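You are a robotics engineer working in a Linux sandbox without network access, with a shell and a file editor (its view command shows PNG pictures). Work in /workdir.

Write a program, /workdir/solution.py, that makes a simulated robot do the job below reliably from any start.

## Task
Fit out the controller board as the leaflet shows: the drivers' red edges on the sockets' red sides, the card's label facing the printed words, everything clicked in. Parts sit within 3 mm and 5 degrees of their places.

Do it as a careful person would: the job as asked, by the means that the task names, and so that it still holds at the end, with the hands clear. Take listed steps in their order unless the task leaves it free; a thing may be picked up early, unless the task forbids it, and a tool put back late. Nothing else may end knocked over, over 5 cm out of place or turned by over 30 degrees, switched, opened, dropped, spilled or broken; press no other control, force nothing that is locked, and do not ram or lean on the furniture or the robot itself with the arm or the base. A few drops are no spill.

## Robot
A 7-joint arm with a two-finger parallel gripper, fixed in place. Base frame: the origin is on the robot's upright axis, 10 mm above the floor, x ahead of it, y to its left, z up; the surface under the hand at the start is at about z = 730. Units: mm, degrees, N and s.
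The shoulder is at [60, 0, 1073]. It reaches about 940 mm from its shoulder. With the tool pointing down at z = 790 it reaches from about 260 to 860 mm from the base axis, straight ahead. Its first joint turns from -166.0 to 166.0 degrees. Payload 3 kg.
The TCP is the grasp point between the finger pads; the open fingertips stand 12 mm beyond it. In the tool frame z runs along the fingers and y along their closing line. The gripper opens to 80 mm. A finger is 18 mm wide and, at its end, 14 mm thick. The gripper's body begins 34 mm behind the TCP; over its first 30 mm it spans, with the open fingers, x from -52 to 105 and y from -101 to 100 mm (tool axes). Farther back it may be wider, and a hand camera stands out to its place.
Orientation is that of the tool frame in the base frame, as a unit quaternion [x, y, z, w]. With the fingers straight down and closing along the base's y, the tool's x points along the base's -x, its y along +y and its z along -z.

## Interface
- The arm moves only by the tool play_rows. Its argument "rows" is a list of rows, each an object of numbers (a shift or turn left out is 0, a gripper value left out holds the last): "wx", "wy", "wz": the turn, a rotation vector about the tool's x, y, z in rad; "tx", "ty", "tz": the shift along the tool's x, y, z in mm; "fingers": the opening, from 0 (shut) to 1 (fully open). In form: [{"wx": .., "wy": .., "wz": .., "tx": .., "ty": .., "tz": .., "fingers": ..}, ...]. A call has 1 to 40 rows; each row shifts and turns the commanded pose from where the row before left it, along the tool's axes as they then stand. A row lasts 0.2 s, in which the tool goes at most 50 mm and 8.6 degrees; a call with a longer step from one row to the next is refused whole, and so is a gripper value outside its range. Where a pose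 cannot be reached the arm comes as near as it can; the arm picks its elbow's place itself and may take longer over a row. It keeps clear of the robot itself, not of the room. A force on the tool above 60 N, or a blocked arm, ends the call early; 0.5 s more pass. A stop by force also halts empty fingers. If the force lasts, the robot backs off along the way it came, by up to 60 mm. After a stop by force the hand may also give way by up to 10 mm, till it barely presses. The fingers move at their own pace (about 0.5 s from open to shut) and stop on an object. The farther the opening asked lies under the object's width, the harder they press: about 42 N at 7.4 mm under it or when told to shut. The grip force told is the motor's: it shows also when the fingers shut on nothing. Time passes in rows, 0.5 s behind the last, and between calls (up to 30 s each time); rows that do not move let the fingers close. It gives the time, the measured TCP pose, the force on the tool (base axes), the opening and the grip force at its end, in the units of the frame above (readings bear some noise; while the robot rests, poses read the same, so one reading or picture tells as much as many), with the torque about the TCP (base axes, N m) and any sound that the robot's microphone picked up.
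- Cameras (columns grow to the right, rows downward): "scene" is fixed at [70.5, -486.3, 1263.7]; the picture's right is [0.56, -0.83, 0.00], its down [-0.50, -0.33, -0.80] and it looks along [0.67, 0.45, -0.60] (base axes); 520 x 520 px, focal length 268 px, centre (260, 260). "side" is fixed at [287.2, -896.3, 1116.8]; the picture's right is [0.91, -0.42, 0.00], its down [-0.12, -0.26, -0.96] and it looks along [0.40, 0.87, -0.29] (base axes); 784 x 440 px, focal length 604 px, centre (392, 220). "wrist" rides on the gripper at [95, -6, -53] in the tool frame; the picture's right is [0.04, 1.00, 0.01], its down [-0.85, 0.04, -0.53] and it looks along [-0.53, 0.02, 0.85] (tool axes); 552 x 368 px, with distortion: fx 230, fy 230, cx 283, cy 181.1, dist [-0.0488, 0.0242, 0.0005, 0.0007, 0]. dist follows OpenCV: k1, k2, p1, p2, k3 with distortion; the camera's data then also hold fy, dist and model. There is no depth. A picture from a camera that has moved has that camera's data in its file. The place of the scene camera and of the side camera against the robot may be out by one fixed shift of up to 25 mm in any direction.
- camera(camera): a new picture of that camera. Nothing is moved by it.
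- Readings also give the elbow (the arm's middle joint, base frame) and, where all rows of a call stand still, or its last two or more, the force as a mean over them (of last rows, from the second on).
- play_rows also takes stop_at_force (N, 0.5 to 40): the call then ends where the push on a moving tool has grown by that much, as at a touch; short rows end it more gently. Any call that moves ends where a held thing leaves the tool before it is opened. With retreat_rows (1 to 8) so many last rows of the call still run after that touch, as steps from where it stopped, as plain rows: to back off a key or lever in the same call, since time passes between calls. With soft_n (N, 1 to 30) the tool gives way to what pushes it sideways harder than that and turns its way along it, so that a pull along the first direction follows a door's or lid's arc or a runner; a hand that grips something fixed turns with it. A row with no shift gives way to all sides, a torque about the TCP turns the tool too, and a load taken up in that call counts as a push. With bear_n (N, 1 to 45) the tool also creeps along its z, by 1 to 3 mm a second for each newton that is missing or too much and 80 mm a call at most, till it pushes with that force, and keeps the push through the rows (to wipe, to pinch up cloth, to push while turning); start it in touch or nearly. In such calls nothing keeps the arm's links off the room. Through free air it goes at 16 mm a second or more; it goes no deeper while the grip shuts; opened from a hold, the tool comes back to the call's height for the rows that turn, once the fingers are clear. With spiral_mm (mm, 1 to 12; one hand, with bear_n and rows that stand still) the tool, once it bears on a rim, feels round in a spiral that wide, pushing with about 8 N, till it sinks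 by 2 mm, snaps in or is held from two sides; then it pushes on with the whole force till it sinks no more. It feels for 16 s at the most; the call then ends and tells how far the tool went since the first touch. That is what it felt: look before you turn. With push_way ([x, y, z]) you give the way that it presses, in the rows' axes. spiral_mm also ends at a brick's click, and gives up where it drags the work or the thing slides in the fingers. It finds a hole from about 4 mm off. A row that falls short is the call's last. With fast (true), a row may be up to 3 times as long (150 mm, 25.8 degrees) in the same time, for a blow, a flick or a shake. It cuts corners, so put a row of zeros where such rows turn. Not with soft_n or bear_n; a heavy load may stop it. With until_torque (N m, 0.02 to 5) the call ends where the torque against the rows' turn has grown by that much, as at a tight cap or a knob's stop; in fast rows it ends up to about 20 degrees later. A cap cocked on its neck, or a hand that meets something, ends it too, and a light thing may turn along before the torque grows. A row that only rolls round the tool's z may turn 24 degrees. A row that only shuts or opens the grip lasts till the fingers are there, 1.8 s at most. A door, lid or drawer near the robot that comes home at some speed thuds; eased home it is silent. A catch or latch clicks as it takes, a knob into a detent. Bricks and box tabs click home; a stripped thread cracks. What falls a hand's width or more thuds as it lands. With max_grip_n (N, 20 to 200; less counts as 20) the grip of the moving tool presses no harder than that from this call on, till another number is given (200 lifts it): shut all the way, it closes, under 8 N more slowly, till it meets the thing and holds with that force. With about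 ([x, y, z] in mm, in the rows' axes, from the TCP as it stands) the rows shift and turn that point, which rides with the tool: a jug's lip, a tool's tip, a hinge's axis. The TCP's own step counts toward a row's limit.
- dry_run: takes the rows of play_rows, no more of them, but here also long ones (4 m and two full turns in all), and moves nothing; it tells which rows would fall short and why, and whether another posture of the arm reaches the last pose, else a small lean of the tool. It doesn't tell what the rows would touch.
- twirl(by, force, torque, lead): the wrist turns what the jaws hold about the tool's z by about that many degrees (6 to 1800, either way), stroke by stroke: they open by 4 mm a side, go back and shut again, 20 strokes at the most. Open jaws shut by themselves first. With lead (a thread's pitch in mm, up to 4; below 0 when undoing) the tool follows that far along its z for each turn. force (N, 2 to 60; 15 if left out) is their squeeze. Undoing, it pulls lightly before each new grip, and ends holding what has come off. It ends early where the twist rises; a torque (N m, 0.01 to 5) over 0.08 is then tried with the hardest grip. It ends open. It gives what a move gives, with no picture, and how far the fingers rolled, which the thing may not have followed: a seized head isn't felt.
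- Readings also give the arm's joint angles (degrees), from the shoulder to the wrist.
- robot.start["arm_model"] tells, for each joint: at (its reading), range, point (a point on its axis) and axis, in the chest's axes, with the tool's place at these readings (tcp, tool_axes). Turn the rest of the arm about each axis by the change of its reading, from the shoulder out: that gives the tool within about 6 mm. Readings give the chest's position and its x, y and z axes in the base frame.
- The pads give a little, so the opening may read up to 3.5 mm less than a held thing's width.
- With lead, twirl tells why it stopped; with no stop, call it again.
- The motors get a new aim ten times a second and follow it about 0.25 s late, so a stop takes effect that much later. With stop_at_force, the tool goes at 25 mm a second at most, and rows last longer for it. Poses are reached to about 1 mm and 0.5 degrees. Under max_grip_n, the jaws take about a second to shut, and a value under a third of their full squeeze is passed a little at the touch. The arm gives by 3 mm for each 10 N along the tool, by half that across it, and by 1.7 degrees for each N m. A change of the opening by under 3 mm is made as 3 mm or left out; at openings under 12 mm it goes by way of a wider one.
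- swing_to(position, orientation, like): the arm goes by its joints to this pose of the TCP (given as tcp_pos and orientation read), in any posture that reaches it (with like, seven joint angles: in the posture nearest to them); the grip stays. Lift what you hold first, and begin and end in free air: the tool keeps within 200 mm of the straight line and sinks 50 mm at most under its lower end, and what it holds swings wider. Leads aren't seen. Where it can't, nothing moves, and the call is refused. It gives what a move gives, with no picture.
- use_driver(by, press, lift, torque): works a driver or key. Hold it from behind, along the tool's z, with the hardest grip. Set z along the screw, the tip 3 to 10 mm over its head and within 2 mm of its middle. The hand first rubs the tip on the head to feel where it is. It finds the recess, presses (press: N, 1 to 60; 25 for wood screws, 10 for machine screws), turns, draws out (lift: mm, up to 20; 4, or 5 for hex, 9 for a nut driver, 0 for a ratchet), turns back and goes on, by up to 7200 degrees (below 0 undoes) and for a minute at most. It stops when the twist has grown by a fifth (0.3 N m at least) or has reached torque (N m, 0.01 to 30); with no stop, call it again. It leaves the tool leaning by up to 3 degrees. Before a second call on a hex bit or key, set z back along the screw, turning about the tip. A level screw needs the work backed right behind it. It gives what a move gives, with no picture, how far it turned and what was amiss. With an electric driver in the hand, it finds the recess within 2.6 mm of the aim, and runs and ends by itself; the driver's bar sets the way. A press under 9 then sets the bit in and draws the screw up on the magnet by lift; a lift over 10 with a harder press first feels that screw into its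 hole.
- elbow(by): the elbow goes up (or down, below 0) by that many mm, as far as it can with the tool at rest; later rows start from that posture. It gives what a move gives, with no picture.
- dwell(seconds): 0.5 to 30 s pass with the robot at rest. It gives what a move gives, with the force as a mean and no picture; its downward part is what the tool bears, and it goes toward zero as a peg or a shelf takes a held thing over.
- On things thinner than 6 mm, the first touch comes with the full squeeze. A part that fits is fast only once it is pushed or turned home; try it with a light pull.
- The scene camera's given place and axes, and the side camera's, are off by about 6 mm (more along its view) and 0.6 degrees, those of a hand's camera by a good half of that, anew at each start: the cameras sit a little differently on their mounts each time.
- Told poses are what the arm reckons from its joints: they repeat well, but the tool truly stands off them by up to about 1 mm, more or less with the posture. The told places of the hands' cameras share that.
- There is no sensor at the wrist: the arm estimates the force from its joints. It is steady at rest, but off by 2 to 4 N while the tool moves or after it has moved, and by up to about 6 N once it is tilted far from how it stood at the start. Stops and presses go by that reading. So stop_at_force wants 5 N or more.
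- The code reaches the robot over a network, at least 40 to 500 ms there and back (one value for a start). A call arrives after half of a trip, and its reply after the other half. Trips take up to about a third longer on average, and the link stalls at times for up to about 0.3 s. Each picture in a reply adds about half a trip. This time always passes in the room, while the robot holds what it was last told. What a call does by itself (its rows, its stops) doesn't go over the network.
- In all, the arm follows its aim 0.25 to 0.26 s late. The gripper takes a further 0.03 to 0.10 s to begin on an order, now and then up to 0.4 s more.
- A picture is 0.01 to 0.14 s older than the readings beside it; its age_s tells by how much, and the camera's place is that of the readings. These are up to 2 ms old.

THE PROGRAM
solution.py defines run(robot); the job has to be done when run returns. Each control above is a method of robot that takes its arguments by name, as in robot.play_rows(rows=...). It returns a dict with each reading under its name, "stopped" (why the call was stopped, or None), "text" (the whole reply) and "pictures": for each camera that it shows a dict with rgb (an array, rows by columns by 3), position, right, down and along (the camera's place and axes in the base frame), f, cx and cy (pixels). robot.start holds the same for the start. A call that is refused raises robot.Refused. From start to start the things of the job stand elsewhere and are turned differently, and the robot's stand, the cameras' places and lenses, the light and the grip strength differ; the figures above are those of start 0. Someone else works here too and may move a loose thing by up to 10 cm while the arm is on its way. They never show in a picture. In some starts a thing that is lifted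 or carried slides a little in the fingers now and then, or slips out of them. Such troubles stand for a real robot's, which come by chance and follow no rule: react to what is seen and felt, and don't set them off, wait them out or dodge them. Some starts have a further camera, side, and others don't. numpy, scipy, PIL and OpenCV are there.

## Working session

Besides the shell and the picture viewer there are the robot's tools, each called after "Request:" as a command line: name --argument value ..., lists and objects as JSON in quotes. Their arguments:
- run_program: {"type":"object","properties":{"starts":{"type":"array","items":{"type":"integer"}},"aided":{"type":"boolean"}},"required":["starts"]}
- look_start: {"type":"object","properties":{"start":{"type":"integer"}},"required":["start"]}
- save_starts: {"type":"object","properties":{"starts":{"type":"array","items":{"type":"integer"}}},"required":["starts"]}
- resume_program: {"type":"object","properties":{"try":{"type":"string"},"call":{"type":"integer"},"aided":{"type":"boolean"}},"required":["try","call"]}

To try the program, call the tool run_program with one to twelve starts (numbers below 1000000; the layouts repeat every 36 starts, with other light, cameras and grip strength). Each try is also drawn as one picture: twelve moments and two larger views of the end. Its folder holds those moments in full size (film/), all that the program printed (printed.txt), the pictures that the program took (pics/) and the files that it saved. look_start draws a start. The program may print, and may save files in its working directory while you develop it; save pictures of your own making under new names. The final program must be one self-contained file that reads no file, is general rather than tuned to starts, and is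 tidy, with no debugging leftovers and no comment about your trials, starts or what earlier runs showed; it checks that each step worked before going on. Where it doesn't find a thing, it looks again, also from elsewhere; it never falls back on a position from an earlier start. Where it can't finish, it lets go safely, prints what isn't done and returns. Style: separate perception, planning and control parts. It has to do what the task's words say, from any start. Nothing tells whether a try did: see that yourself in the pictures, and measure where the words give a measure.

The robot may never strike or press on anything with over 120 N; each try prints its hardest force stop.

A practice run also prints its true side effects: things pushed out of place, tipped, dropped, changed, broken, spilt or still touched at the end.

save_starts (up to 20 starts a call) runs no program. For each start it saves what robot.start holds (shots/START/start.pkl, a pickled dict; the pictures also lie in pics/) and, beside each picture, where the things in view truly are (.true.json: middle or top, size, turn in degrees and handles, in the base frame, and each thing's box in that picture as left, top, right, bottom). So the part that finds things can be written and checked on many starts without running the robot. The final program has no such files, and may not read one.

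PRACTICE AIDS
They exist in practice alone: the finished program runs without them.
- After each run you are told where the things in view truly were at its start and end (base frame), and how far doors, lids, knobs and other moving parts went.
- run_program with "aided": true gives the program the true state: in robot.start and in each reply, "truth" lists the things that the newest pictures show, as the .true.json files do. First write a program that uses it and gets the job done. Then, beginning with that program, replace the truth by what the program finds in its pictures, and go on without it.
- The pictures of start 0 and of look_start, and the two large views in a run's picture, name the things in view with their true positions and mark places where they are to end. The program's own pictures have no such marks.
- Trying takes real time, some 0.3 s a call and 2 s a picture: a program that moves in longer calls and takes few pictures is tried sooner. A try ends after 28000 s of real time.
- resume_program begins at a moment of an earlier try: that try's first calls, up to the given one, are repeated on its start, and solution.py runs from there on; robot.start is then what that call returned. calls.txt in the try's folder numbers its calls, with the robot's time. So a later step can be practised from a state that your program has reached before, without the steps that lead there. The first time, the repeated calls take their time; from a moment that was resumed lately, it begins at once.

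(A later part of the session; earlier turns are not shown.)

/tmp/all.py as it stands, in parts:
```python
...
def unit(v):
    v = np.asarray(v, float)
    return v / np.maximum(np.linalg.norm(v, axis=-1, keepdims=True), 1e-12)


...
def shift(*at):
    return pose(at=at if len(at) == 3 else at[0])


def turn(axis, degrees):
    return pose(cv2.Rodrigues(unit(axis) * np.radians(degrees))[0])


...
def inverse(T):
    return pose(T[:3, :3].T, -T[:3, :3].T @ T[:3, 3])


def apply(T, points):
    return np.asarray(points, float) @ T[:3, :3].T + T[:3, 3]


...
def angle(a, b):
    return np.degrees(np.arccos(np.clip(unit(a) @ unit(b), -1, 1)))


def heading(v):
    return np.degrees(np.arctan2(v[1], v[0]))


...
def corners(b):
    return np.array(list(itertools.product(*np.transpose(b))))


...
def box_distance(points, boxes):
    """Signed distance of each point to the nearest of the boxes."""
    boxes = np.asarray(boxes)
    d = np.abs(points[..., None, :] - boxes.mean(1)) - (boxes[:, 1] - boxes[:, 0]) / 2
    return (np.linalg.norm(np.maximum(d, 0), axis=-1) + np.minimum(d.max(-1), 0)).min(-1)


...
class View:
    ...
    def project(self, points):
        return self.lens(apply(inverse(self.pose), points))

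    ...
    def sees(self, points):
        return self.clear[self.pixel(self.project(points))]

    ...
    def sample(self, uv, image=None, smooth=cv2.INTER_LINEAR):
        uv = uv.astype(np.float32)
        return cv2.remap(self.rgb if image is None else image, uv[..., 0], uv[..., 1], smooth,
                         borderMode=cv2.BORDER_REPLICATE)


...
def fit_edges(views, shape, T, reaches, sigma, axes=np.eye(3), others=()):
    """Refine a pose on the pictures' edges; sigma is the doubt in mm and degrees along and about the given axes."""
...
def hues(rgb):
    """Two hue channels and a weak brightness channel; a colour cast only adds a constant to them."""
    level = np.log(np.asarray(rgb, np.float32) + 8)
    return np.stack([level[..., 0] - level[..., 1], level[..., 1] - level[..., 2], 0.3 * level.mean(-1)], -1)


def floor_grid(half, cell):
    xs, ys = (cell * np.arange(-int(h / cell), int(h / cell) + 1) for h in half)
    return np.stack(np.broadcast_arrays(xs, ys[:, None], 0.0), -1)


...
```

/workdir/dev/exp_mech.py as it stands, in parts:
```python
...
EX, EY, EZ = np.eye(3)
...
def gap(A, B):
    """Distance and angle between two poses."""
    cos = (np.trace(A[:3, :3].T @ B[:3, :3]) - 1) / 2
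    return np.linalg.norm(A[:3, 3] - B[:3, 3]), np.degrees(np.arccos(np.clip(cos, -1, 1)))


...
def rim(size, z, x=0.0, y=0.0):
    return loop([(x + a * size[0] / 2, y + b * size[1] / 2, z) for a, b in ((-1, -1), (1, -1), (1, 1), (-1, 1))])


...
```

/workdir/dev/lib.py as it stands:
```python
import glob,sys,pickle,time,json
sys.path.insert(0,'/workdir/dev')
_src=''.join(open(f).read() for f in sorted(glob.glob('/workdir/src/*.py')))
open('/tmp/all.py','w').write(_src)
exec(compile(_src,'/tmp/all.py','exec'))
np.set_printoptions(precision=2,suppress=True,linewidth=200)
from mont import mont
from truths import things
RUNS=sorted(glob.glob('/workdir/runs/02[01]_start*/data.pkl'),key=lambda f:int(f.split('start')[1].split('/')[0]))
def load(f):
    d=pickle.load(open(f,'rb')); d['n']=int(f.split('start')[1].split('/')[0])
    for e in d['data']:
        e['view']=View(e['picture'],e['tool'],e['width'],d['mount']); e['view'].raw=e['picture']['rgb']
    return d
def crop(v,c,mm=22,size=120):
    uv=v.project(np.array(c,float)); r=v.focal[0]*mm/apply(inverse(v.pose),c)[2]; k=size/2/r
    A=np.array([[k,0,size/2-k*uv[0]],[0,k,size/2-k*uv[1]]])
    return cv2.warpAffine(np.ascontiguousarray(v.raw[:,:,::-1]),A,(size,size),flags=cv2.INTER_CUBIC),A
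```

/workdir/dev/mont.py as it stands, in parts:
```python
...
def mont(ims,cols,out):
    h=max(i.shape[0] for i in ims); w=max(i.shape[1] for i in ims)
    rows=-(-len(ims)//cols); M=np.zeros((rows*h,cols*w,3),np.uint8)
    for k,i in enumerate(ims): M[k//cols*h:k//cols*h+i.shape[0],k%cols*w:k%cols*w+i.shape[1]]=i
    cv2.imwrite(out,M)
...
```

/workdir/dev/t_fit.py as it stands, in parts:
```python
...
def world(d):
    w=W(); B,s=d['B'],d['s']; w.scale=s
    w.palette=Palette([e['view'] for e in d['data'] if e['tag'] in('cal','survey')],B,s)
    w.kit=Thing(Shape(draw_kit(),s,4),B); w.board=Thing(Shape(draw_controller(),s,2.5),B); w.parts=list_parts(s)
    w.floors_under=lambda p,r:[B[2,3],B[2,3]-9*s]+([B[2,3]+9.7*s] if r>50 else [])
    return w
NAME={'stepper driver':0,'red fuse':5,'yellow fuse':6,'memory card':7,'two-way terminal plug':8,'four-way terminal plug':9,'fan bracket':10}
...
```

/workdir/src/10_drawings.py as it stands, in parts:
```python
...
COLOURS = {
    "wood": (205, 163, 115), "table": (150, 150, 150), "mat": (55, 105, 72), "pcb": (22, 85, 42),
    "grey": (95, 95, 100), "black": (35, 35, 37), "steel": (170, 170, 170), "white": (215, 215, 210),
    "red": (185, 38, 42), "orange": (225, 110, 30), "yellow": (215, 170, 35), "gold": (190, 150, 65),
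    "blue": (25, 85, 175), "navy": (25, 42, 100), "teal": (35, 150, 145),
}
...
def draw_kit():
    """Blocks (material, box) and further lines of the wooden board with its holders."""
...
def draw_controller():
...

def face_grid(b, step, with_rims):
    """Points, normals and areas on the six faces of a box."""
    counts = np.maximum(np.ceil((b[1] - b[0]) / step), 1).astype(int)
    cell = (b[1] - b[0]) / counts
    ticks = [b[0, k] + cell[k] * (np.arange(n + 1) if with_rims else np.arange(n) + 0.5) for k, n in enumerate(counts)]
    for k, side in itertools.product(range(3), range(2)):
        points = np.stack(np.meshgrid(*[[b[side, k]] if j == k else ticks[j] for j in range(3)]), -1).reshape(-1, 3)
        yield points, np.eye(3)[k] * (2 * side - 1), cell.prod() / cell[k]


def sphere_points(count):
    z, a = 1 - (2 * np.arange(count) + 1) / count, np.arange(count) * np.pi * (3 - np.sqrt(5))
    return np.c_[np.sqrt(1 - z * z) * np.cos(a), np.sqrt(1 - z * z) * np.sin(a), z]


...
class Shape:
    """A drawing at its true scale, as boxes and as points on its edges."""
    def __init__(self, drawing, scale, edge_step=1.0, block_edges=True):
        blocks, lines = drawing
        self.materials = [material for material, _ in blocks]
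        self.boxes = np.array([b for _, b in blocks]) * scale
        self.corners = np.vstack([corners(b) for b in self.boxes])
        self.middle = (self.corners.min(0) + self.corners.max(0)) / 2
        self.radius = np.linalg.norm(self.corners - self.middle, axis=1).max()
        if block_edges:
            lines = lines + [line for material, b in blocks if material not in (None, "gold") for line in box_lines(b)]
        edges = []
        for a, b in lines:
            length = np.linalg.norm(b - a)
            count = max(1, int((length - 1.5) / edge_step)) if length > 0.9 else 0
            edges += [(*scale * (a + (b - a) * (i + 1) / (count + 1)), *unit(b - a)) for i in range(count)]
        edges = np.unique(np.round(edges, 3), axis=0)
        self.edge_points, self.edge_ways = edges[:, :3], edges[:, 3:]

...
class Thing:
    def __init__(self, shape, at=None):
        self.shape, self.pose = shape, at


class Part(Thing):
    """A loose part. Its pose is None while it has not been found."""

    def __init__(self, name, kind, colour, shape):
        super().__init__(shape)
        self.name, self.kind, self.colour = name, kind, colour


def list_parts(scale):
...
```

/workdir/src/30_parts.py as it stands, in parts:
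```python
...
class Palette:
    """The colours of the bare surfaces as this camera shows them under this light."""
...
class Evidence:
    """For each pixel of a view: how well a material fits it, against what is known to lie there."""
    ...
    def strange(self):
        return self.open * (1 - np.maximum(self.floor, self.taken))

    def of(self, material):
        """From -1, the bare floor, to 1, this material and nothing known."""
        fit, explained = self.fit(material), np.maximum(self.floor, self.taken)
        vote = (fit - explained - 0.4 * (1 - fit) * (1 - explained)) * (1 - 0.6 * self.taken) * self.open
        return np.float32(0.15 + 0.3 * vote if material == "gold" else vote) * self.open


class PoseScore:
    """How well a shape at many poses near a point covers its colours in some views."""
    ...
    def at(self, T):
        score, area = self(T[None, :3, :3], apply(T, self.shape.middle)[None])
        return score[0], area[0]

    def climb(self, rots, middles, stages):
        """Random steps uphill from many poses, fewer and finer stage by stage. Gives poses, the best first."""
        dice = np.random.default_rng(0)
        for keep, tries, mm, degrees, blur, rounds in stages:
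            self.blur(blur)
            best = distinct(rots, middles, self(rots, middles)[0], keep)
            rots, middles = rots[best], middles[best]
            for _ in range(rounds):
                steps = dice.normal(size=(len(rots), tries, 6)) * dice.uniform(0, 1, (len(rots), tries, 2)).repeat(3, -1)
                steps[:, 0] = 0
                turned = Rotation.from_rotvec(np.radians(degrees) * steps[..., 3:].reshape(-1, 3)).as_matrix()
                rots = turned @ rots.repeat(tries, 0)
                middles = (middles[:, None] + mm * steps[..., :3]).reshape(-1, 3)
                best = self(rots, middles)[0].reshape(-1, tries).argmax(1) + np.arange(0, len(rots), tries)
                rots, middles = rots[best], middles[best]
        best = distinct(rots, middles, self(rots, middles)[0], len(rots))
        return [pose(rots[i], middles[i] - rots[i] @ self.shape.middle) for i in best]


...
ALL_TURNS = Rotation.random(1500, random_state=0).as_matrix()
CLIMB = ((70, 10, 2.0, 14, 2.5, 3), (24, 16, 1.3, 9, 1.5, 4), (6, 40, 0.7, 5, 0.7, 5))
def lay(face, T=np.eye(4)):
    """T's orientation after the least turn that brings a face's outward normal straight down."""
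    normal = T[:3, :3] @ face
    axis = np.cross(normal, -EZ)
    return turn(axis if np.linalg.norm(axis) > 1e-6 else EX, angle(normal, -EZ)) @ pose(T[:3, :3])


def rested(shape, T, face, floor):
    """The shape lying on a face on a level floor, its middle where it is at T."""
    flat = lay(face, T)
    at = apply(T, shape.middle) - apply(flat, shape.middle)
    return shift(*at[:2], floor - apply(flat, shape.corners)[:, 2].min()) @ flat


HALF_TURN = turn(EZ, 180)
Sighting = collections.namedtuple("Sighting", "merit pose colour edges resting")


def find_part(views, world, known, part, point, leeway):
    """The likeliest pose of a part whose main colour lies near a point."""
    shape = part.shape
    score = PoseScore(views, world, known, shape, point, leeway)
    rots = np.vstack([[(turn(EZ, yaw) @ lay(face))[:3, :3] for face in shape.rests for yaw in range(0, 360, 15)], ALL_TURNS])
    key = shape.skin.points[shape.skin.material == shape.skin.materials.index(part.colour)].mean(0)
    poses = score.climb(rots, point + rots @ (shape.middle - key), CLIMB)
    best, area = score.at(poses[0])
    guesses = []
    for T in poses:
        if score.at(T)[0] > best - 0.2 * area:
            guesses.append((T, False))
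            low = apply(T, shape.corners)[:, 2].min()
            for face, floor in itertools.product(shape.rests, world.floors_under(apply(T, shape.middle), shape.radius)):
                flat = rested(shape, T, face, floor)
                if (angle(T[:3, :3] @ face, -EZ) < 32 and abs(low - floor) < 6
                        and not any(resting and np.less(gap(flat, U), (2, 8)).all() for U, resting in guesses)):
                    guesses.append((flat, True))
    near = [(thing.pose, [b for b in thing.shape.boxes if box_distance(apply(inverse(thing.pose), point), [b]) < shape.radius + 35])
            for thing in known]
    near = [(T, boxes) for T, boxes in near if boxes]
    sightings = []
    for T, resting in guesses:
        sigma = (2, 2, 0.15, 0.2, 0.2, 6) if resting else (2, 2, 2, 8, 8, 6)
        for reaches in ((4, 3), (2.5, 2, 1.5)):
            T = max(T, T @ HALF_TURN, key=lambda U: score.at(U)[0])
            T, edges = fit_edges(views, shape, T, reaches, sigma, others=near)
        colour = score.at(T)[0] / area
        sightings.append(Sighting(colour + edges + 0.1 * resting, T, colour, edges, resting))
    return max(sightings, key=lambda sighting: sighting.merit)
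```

View /tmp/a.png

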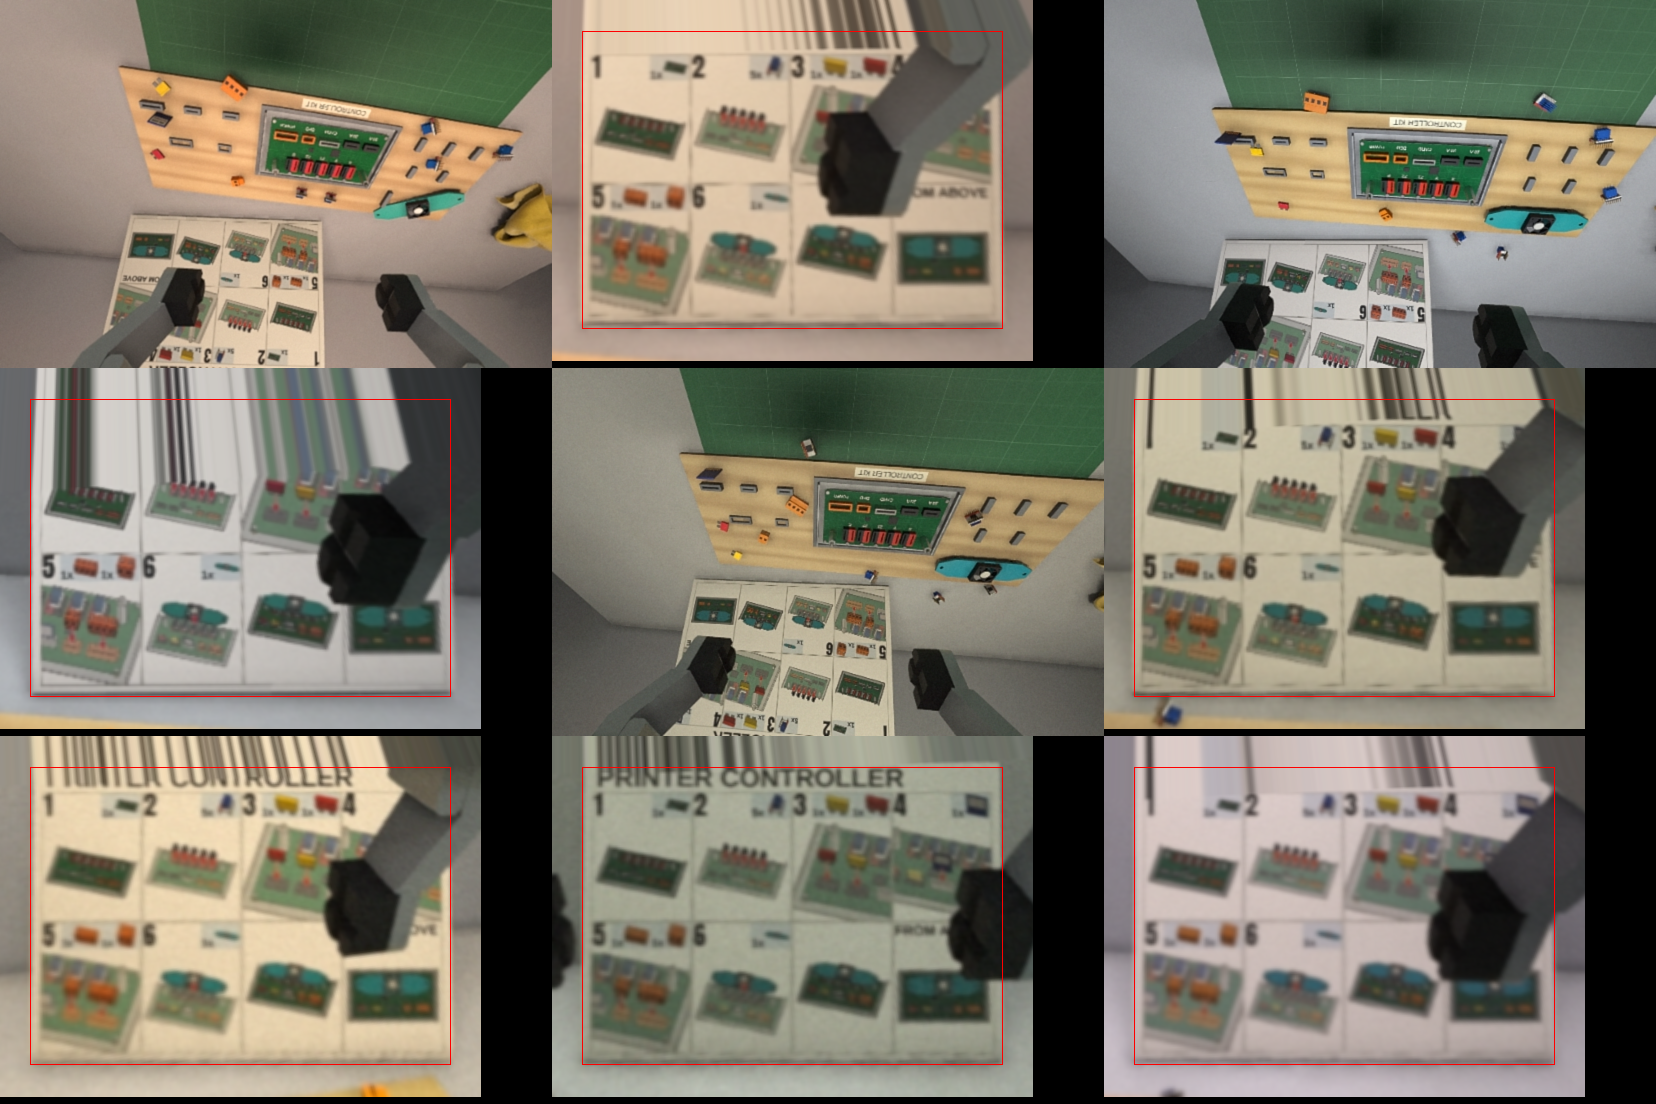

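```bash
cd /workdir && python3 - <<'E'
p='src/10_drawings.py'; s=open(p).read()
s=s.replace('''def face_grid''','''LEAFLET_SLOPE = 62
LEAFLET_PICTURES = [(-152, 195, 85, 40), (-50, 195, 85, 45), (50, 198, 100, 80), (150, 198, 100, 80),
                    (-150, 65, 100, 90), (-48, 65, 85, 60), (52, 78, 85, 52), (151, 70, 88, 52)]


def draw_leaflet():
    """The leaflet on its stand as a flight of steps; the origin is the middle of its front foot."""
    slope = np.tan(np.radians(LEAFLET_SLOPE))
    return [(None, np.array([[-215, z / slope - 4, z], [215, 200, z + 15]])) for z in range(0, 270, 15)], rim((420, 193), 0, 0, 96)


def face_grid''')
s=s.replace('''        edges = np.unique(np.round(edges, 3), axis=0)
''','''        edges = np.unique(np.round(edges, 3).reshape(-1, 6), axis=0)
''')
s=s.replace('''        self.shape, self.pose = shape, at
''','''        self.shape, self.pose = shape, at

    @property
    def middle(self):
        return apply(self.pose, self.shape.middle)

    def boxes_near(self, point, radius):
        local = apply(inverse(self.pose), point)
        boxes = self.shape.boxes
        return boxes[np.linalg.norm(local - np.clip(local, boxes[:, 0], boxes[:, 1]), axis=1) < radius]
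''')
s=s.replace('''        self.name, self.kind, self.colour = name, kind, colour
''','''        self.name, self.kind, self.colour = name, kind, colour
        self.resting = self.seated = False
''')
open(p,'w').write(s)
p='src/30_parts.py'; s=open(p).read()
s=s.replace('''    def climb(self''','''    def pattern(self, T):
        """How alike the pattern of colours on the shape's skin is to the drawing's, from -1 to 1."""
        skin, sums = self.shape.skin, np.zeros(3)
        drawn = hues([COLOURS[material] for material in skin.materials])[skin.material] * [1, 1, 4]
        for cut in self.cuts:
            side, pixel = unit(apply(inverse(T), cut.eye) - self.shape.middle), cut.pixel(cut.project(apply(T, skin.points)))
            weight = np.maximum(skin.areas @ side, 0) * skin.shows[(skin.SIDES @ side).argmax()] * cut.clear[pixel] + 1e-9
            a, b = (tones - np.average(tones, 0, weight) for tones in (drawn, hues(cut.rgb[pixel]) * [1, 1, 4]))
            sums += [weight @ product.sum(1) for product in (a * b, a * a + 0.01, b * b + 0.01)]
        return sums[0] / np.sqrt(sums[1] * sums[2])

    def climb(self''')
s=s[:s.index('HALF_TURN =')]+'''HALF_TURN = turn(EZ, 180)
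Sighting = collections.namedtuple("Sighting", "merit pose resting colour pattern edges")


def find_part(views, world, part, point, leeway):
    """The likeliest pose of a part whose main colour lies near a point."""
    shape, known = part.shape, world.known(part)
    score = PoseScore(views, world, known, shape, point, leeway)
    rots = np.vstack([[(turn(EZ, yaw) @ lay(face))[:3, :3] for face in shape.rests for yaw in range(0, 360, 15)], ALL_TURNS])
    key = shape.skin.points[shape.skin.material == shape.skin.materials.index(part.colour)].mean(0)
    poses = score.climb(rots, point + rots @ (shape.middle - key), CLIMB)
    best, area = score.at(poses[0])
    guesses = []
    for T in (T for T in poses if score.at(T)[0] > best - 0.2 * area):
        guesses.append((T, False))
        low = apply(T, shape.corners)[:, 2].min()
        for face, floor in itertools.product(shape.rests, world.levels(part)):
            flat = rested(shape, T, face, floor)
            if (angle(T[:3, :3] @ face, -EZ) < 32 and abs(low - floor) < 7
                    and not any(resting and np.less(gap(flat, U), (2, 8)).all() for U, resting in guesses)):
                guesses.append((flat, True))
    near = [(thing.pose, thing.boxes_near(point, shape.radius + 35)) for thing in known]
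    near = [(T, boxes) for T, boxes in near if len(boxes)]
    sightings = []
    for T, resting in guesses:
        sigma = (2, 2, 0.15, 0.2, 0.2, 6) if resting else (2, 2, 2, 8, 8, 6)
        for reaches in ((4, 3), (2.5, 2, 1.5)):
            T = max(T, T @ HALF_TURN, key=lambda U: score.at(U)[0] / area + 0.5 * score.pattern(U))
            T, edges = fit_edges(views, shape, T, reaches, sigma, others=near)
        colour, pattern = score.at(T)[0] / area, score.pattern(T)
        hull = apply(T, np.vstack([shape.corners, shape.skin.points]))
        air = min([hull[:, 2].min() - world.table] + [box_distance(apply(inverse(U), hull), boxes).min() for U, boxes in near])
        merit = colour + 0.5 * pattern + edges + 0.1 * resting - 0.07 * min(max(abs(air) - 0.8, 0), 6)
        sightings.append(Sighting(merit, T, resting, colour, pattern, edges))
    return max(sightings, key=lambda sighting: sighting.merit)
'''
open(p,'w').write(s)
E
cat > src/35_world.py <<'E'


def find_leaflet(views, kit, table):
    """The pose of the leaflet behind the kit: where its eight pictures show as dark patches."""
    cell = 7
    sheet = floor_grid((210, 120), cell) + [0, 130, 0]
    template = np.float32(np.any([(np.abs(sheet[..., :2] - (x, y)) < (w / 2, h / 2)).all(-1)
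                                  for x, y, w, h in LEAFLET_PICTURES], 0))
    template -= template.mean()
    strip = floor_grid((650, 120), cell) + [0, 130, 0]
    inks = []
    for view in views:
        grey = view.rgb.mean(-1) + 5
        paper = cv2.morphologyEx(grey, cv2.MORPH_CLOSE, np.ones((61, 61), np.uint8))
        inks.append(np.float32((np.clip(1 - grey / paper, 0, 0.3) - 0.12) * view.clear))
    best = (-np.inf, None)
    for y, yaw in itertools.product(range(125, 330, 5), range(-21, 22, 2)):
        foot = kit @ shift(100, y, table - kit[2, 3]) @ turn(EZ, yaw)
        points = apply(foot @ turn(EX, LEAFLET_SLOPE), strip)
        likeness = cv2.matchTemplate(sum(view.sample(view.project(points), ink) for view, ink in zip(views, inks)),
                                     template, cv2.TM_CCORR)[0]
        if likeness.max() > best[0]:
            best = (likeness.max(), foot @ shift(cell * (likeness.argmax() - len(likeness) // 2), 0, 0))
    return best[1]


def best_views(views, point, count):
    """Near views of a point from different sides."""
    left, chosen = [view for view in views if view.sees(point + 12 * sphere_points(8)).mean() > 0.7], []
    while left and len(chosen) < count:
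        chosen.append(max(left, key=lambda view: min([35] + [angle(view.eye - point, other.eye - point) for other in chosen])
                          / np.linalg.norm(view.eye - point) ** 2))
        left.remove(chosen[-1])
    return chosen


class World:
    """What is known of the things on the table."""
    GRID = 4
    LEAST_MERIT = 0.95

    def __init__(self, views, kit, scale):
        self.scale, self.table = scale, kit[2, 3] - 9 * scale
        self.palette = Palette(views, kit, scale)
        self.kit, self.board = Thing(Shape(draw_kit(), scale, 2.5), kit), Thing(Shape(draw_controller(), scale, 2.0), kit)
        self.leaflet, self.heaps = Thing(Shape(draw_leaflet(), 1.0, 50)), Thing(None)
        self.parts = list_parts(scale)

    def known(self, *but):
        things = (self.kit, self.board, self.leaflet, self.heaps, *self.parts)
        return [thing for thing in things if thing.pose is not None and thing not in but]

    def levels(self, part):
        """Heights of the level surfaces on which a part may lie."""
        return [self.table + self.scale * z for z in ((0, 9, 18.7) if part.kind == "fan" else (0, 9))]

    def votes(self, views, images, points):
        """The mean of images of the views at points, the nearer views counting more."""
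        total, weights = 0, 2e-6
        for view, image in zip(views, images):
            pixel = view.pixel(view.project(points))
            weight = image[pixel][..., -1:] / ((points - view.eye) ** 2).sum(-1, keepdims=True)
            total, weights = total + weight * image[pixel][..., :-1], weights + weight
        return total / weights

    def survey(self, views):
        """Look for the parts whose poses are not known."""
        missing = sorted((part for part in self.parts if part.pose is None), key=lambda part: SEARCH_ORDER.index(part.colour) - part.shape.radius / 100)
        colours = sorted({part.colour for part in missing})
        images = []
        for view in views:
            evidence = Evidence(view, self, self.known(), (view.eye[2] - self.table) / view.focal[0])
            layers = [np.maximum(evidence.of(colour), 0) for colour in colours] + [evidence.strange()]
            images.append(np.dstack([cv2.GaussianBlur(np.float32(layer), (0, 0), 2) for layer in layers] + [evidence.open]))
        floor = floor_grid((600, 330), self.GRID)
        points = apply(self.kit.pose, floor + np.arange(-6, 25, 5)[:, None, None, None] * EZ)
        votes = self.votes(views, images, points)
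        for part in missing:
            self.pick_out(part, views, points, votes[..., colours.index(part.colour)])
        if self.heaps.shape is None:
            self.mark_heaps(floor, votes[0, ..., -1] > 0.6)

    def pick_out(self, part, views, points, votes):
        """Try a part at the places where its colour shows most."""
        flat = votes.max(0)
        labels, _ = ndimage.label(flat > 0.2)
        flat = flat * (np.bincount(labels.ravel())[labels] * (labels > 0) < 16 * (part.shape.radius / self.GRID) ** 2)
        spread = ndimage.gaussian_filter(flat, 11 if part.kind == "fan" else 0.7)
        peaks = np.argwhere((spread == ndimage.maximum_filter(spread, 5)) & (spread > 0.04))
        sightings = []
        for row, column in sorted(peaks, key=lambda peak: -spread[tuple(peak)])[:4]:
            point = points[votes[:, row, column].argmax() if part.kind != "fan" else 3, row, column]
            chosen = best_views(views, point, 4)
            if len(chosen) > 1:
                sightings.append(find_part(chosen, self, part, point, 8))
                if sightings[-1].merit > self.LEAST_MERIT + 0.6:
                    break
        sighting = max(sightings, key=lambda sighting: sighting.merit, default=None)
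        self.log = getattr(self, "log", []) + [(part, sightings)]
        if sighting and sighting.merit > self.LEAST_MERIT:
            part.pose, part.resting = sighting.pose, sighting.resting
            near = np.linalg.norm(points - part.middle, axis=-1) < part.shape.radius + 25
            flat_part = cKDTree(apply(part.pose, part.shape.skin.points) * [1, 1, 0.25])
            votes[near] *= flat_part.query(points[near] * [1, 1, 0.25])[0] > 7

    def mark_heaps(self, floor, strange):
        """Large unknown things, such as a cloth, as steps that rise toward their middle."""
        for part in self.parts:
            if part.pose is not None:
                strange &= box_distance(apply(inverse(part.pose) @ self.kit.pose, floor), [[part.shape.corners.min(0), part.shape.corners.max(0)]]) > 18
        labels, _ = ndimage.label(ndimage.binary_opening(strange, iterations=2))
        large = ndimage.binary_fill_holes((labels > 0) & (np.bincount(labels.ravel())[labels] * self.GRID ** 2 > 2500))
        inside, blocks = ndimage.distance_transform_edt(ndimage.binary_dilation(large, iterations=2)) * self.GRID, []
        for depth, height in ((0, 30), (14, 60), (30, 90)):
            for row in range(0, len(inside), 3):
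                for (run,) in ndimage.find_objects(ndimage.label(inside[row] > depth)[0]):
                    low, high = floor[row, run.start], floor[row, run.stop - 1]
                    blocks.append((None, np.array([low - [2, 6, 9], high + [2, 6, height - 9]])))
        if blocks:
            self.heaps = Thing(Shape((blocks, []), 1.0), self.kit.pose)


SEARCH_ORDER = ("teal", "blue", "orange", "navy", "red", "yellow")
E
cat > dev/t_survey.py <<'E'
exec(open('/workdir/dev/t_fit.py').read().split("if __name__")[0])
ims=[]
for i in map(int,sys.argv[1:]):
    d=load(RUNS[i]); B,s=d['B'],d['s']; t0=time.time()
    vs=[e['view'] for e in d['data'] if e['tag'] in('leaflet','cal','survey')]
    w=World(vs,B,s); w.leaflet.pose=find_leaflet(vs[:2],B,w.table); t1=time.time()
    tr={tuple(t['centre']):t for e in d['data'] for t in e['truth']}
    t=[t for t in tr.values() if 'leaflet' in t['name']][0]
    L=shift(t['centre'][0],t['centre'][1],t['foot_top_z'][0])@turn(EZ,t['yaw'])@shift(0,-t['size'][1]/2,0)
    D=inverse(L)@w.leaflet.pose
    w.survey(vs)
    print(d['n'],'leaflet',D[:2,3],'%.1f'%heading(D[:3,0]),'%.1fs %.1fs'%(t1-t0,time.time()-t1),'heaps',w.heaps.shape and (len(w.heaps.shape.boxes),w.heaps.shape.corners.min(0)[:2],w.heaps.shape.corners.max(0)[:2]))
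    o=''
    for part,S in w.log:
        C=np.array([c for c,t in tr.items() if t['name'] in NAME and w.parts[NAME[t['name']]].name==part.name])
        err=lambda x:np.linalg.norm(C-apply(x.pose,part.shape.middle),axis=1).min() if len(C) else 99
        o+=' '+part.colour[:2]+':'+','.join('%.2f'%x.merit+('' if err(x)<3.5 else '(%.0f)'%err(x)) for x in S)
    print('   ',o)
E
time python3 dev/t_survey.py 0 1 4 5 6 7 8 9 10 12 13
```

```text
0 leaflet [-6.6  -3.35] -0.1 1.0s 14.4s heaps (54, array([-586.,  -22.]), array([-374.,  194.]))
     te:1.72 bl:1.46,1.44,1.41,1.28 bl:1.44,1.41,1.28,1.45 bl:1.44,1.41,1.28 bl:1.41,1.28 bl:1.28,0.40(7) or:1.78 or:1.75 na:0.12(526),1.15 re:1.89 ye:1.62
2 leaflet [-0.13 -2.21] -0.3 1.0s 9.3s heaps (59, array([-602.,  -34.]), array([-378.,  206.]))
     te:2.01 bl:1.73 bl:1.56 bl:1.64 bl:1.45,1.47 bl:1.45 or:1.81 or:1.78 na:0.06(394),0.03(498),-0.09(504),-0.10(431) re:1.62(4) ye:2.03
8 leaflet [ 0.67 -3.66] 0.6 0.9s 13.0s heaps (40, array([-542.,  -34.]), array([-398.,  170.]))
     te:2.08 bl:1.59 bl:1.52,1.62 bl:1.52,1.46,1.26,1.16 bl:1.46,1.26,1.16,0.42 bl:0.95,1.26,1.16,0.42 or:1.83 or:1.84 na:-0.25(404),0.18(409),0.17(547),-0.05(490) re:1.98 ye:1.69
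9 leaflet [-4.32  1.1 ] -2.0 1.0s 10.9s heaps (53, array([-602.,  -34.]), array([-382.,  206.]))
     te:1.91 bl:1.32,1.38,1.27 bl:1.32,1.27 bl:1.27 bl:1.16 bl:1.11 or:1.55,0.59(52) or:1.42 na:-0.05(511),-0.19(422),-0.22(434) re:1.48(5),0.45(675) ye:1.43,0.26(261),0.23(176),0.16(181)
10 leaflet [-3.88 -3.95] -0.8 1.0s 14.6s heaps (51, array([-570.,  -22.]), array([-382.,  194.]))
     te:2.07 bl:1.63 bl:1.45,0.53(6),1.26,0.31 bl:0.53(6),1.26,0.31,1.31 bl:0.53(6),1.26,0.31,-0.02(35) bl:0.53(6),0.31,-0.02(35),0.48(7) or:1.75 or:1.76 na:-0.06(388),0.28(316),-0.11(541),-0.04(474) re:1.83 ye:1.68
12 leaflet [-0.92 -0.26] -2.0 1.0s 13.2s heaps (55, array([-602.,  -34.]), array([-378.,  206.]))
     te:2.05 bl:1.67 bl:1.59 bl:1.42,1.47,1.43,0.38(8) bl:1.42,1.43,0.38(8),0.35(6) bl:1.42,0.38(8),0.35(6),0.48(4) or:0.97(234),1.75 or:1.69 na:-0.36(340) re:2.01 ye:1.77
13 leaflet [ 0.94 -3.6 ] -0.4 0.9s 11.8s heaps (53, array([-602.,  -22.]), array([-378.,  194.]))
     te:2.17 bl:1.63 bl:1.75 bl:1.66 bl:1.52,0.67(5),0.58,0.48(9) bl:0.67(5),0.58,0.48(9),-0.02(12) or:1.11(127),1.48,-0.03(457),0.07(514) or:1.56 na:0.07(458),0.13(401) re:1.93 ye:1.77
16 leaflet [ 1.47 -2.37] -0.2 0.9s 16.5s heaps (56, array([-602.,  -22.]), array([-382.,  182.]))
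     te:1.86 bl:1.53,1.61 bl:1.53,1.31,1.32,0.59(12) bl:1.31,1.32,0.55(9),0.59(12) bl:1.31,0.55(9),0.59(12),-0.13(30) bl:0.55(9),0.24(9),0.59(12),-0.13(30) or:1.65 or:1.81 na:-0.05(457),-0.12(397),0.08(484),-0.05(586) re:1.78 ye:1.73
19 leaflet [-4.37 -4.49] 0.1 1.0s 13.0s heaps (55, array([-602.,  -22.]), array([-382.,  194.]))
     te:2.01 bl:1.38,1.46 bl:1.38,1.26 bl:1.26,0.41(24) bl:0.41(24),1.39 bl:0.41(24),0.54 or:1.77 or:1.50,0.09(297),0.30(374) na:0.08(400) re:1.66 ye:1.34,0.39(89),0.27(82),0.23(95)
33 leaflet [-2.67 -5.54] -0.9 1.0s 18.3s heaps (60, array([-602.,  -34.]), array([-378.,  206.]))
     te:2.03 bl:1.47,1.14,1.34,1.10 bl:1.14,1.34,0.23(15),0.39(4) bl:1.14,0.23(15),0.39(4),1.10 bl:0.33(11),0.23(15),0.39(4),1.10 bl:0.33(11),0.23(15),0.39(4),0.34(16) or:1.71 or:1.50,0.00(229) na:-0.05(441),-0.14(487),-0.15(333),0.01(565) re:1.56(5) ye:1.70
34 leaflet [-0.09 -4.94] 1.3 1.0s 14.2s heaps (55, array([-602.,  -22.]), array([-382.,  194.]))
     te:2.15 bl:1.21,1.39,1.34,1.35 bl:1.21,1.34,1.35,1.27 bl:1.21,1.34,1.27,0.18(12) bl:1.21,0.27(30),1.27,0.18(12) bl:1.21,0.27(30),0.18(12),0.40(9) or:0.81(443),1.73 or:1.81 na:0.53(392) re:1.96 ye:1.88
real	2m41.185s
user	3m39.398s
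sys	0m1.083s
```

```bash
cd /workdir && cat > /tmp/v.py <<'E'
exec(open('/workdir/dev/t_fit.py').read().split("if __name__")[0])
ims=[];cr=[]
for i in (4,6,9,12):
    d=load(RUNS[i]); B,s=d['B'],d['s']
    vs=[e['view'] for e in d['data'] if e['tag'] in('leaflet','cal','survey')]
    w=World(vs,B,s); w.leaflet.pose=find_leaflet(vs[:2],B,w.table); images=[]; t0=time.time()
    for view in vs:
        ev=Evidence(view,w,w.known(),(view.eye[2]-w.table)/view.focal[0])
        images.append(np.dstack([cv2.GaussianBlur(np.float32(l),(0,0),2) for l in (np.maximum(ev.of('navy'),0),np.maximum(ev.of('blue'),0),ev.strange())]+[ev.open]))
    t1=time.time()
    floor=floor_grid((400,220),4); P=apply(B,floor+np.arange(-6,25,5)[:,None,None,None]*EZ); V=w.votes(vs,images,P).max(0)[::-1]
    print(t1-t0,time.time()-t1)
    ims+=[cv2.resize(np.dstack([np.uint8(255*np.sqrt(V[...,k]))]*3),None,fx=2.7,fy=2.7) for k in range(3)]
    tr={tuple(t['centre']):t for e in d['data'] for t in e['truth']}
    for c,t in tr.items():
        if 'card' in t['name'] or ('driver' in t['name'] and t['tilt']>140):
            bv=best_views(vs,np.array(c),4); cr+=[crop(v,c,28,100)[0] for v in bv]+[np.zeros((100,100,3),np.uint8)]*(4-len(bv))
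mont(ims,3,'/tmp/a.png'); mont(cr,16,'/tmp/b.png'); mont([cv2.imread('/tmp/a.png')],1,'/tmp/a.png')
a,b=cv2.imread('/tmp/a.png'),cv2.imread('/tmp/b.png'); cv2.imwrite('/tmp/a.png',np.vstack([a[:,:1600],b]))
E
python3 /tmp/v.py
```

```text
0.8573007583618164 0.2126774787902832
0.7315967082977295 0.19292831420898438
0.7229845523834229 0.19535160064697266
0.7457892894744873 0.2025439739227295
```

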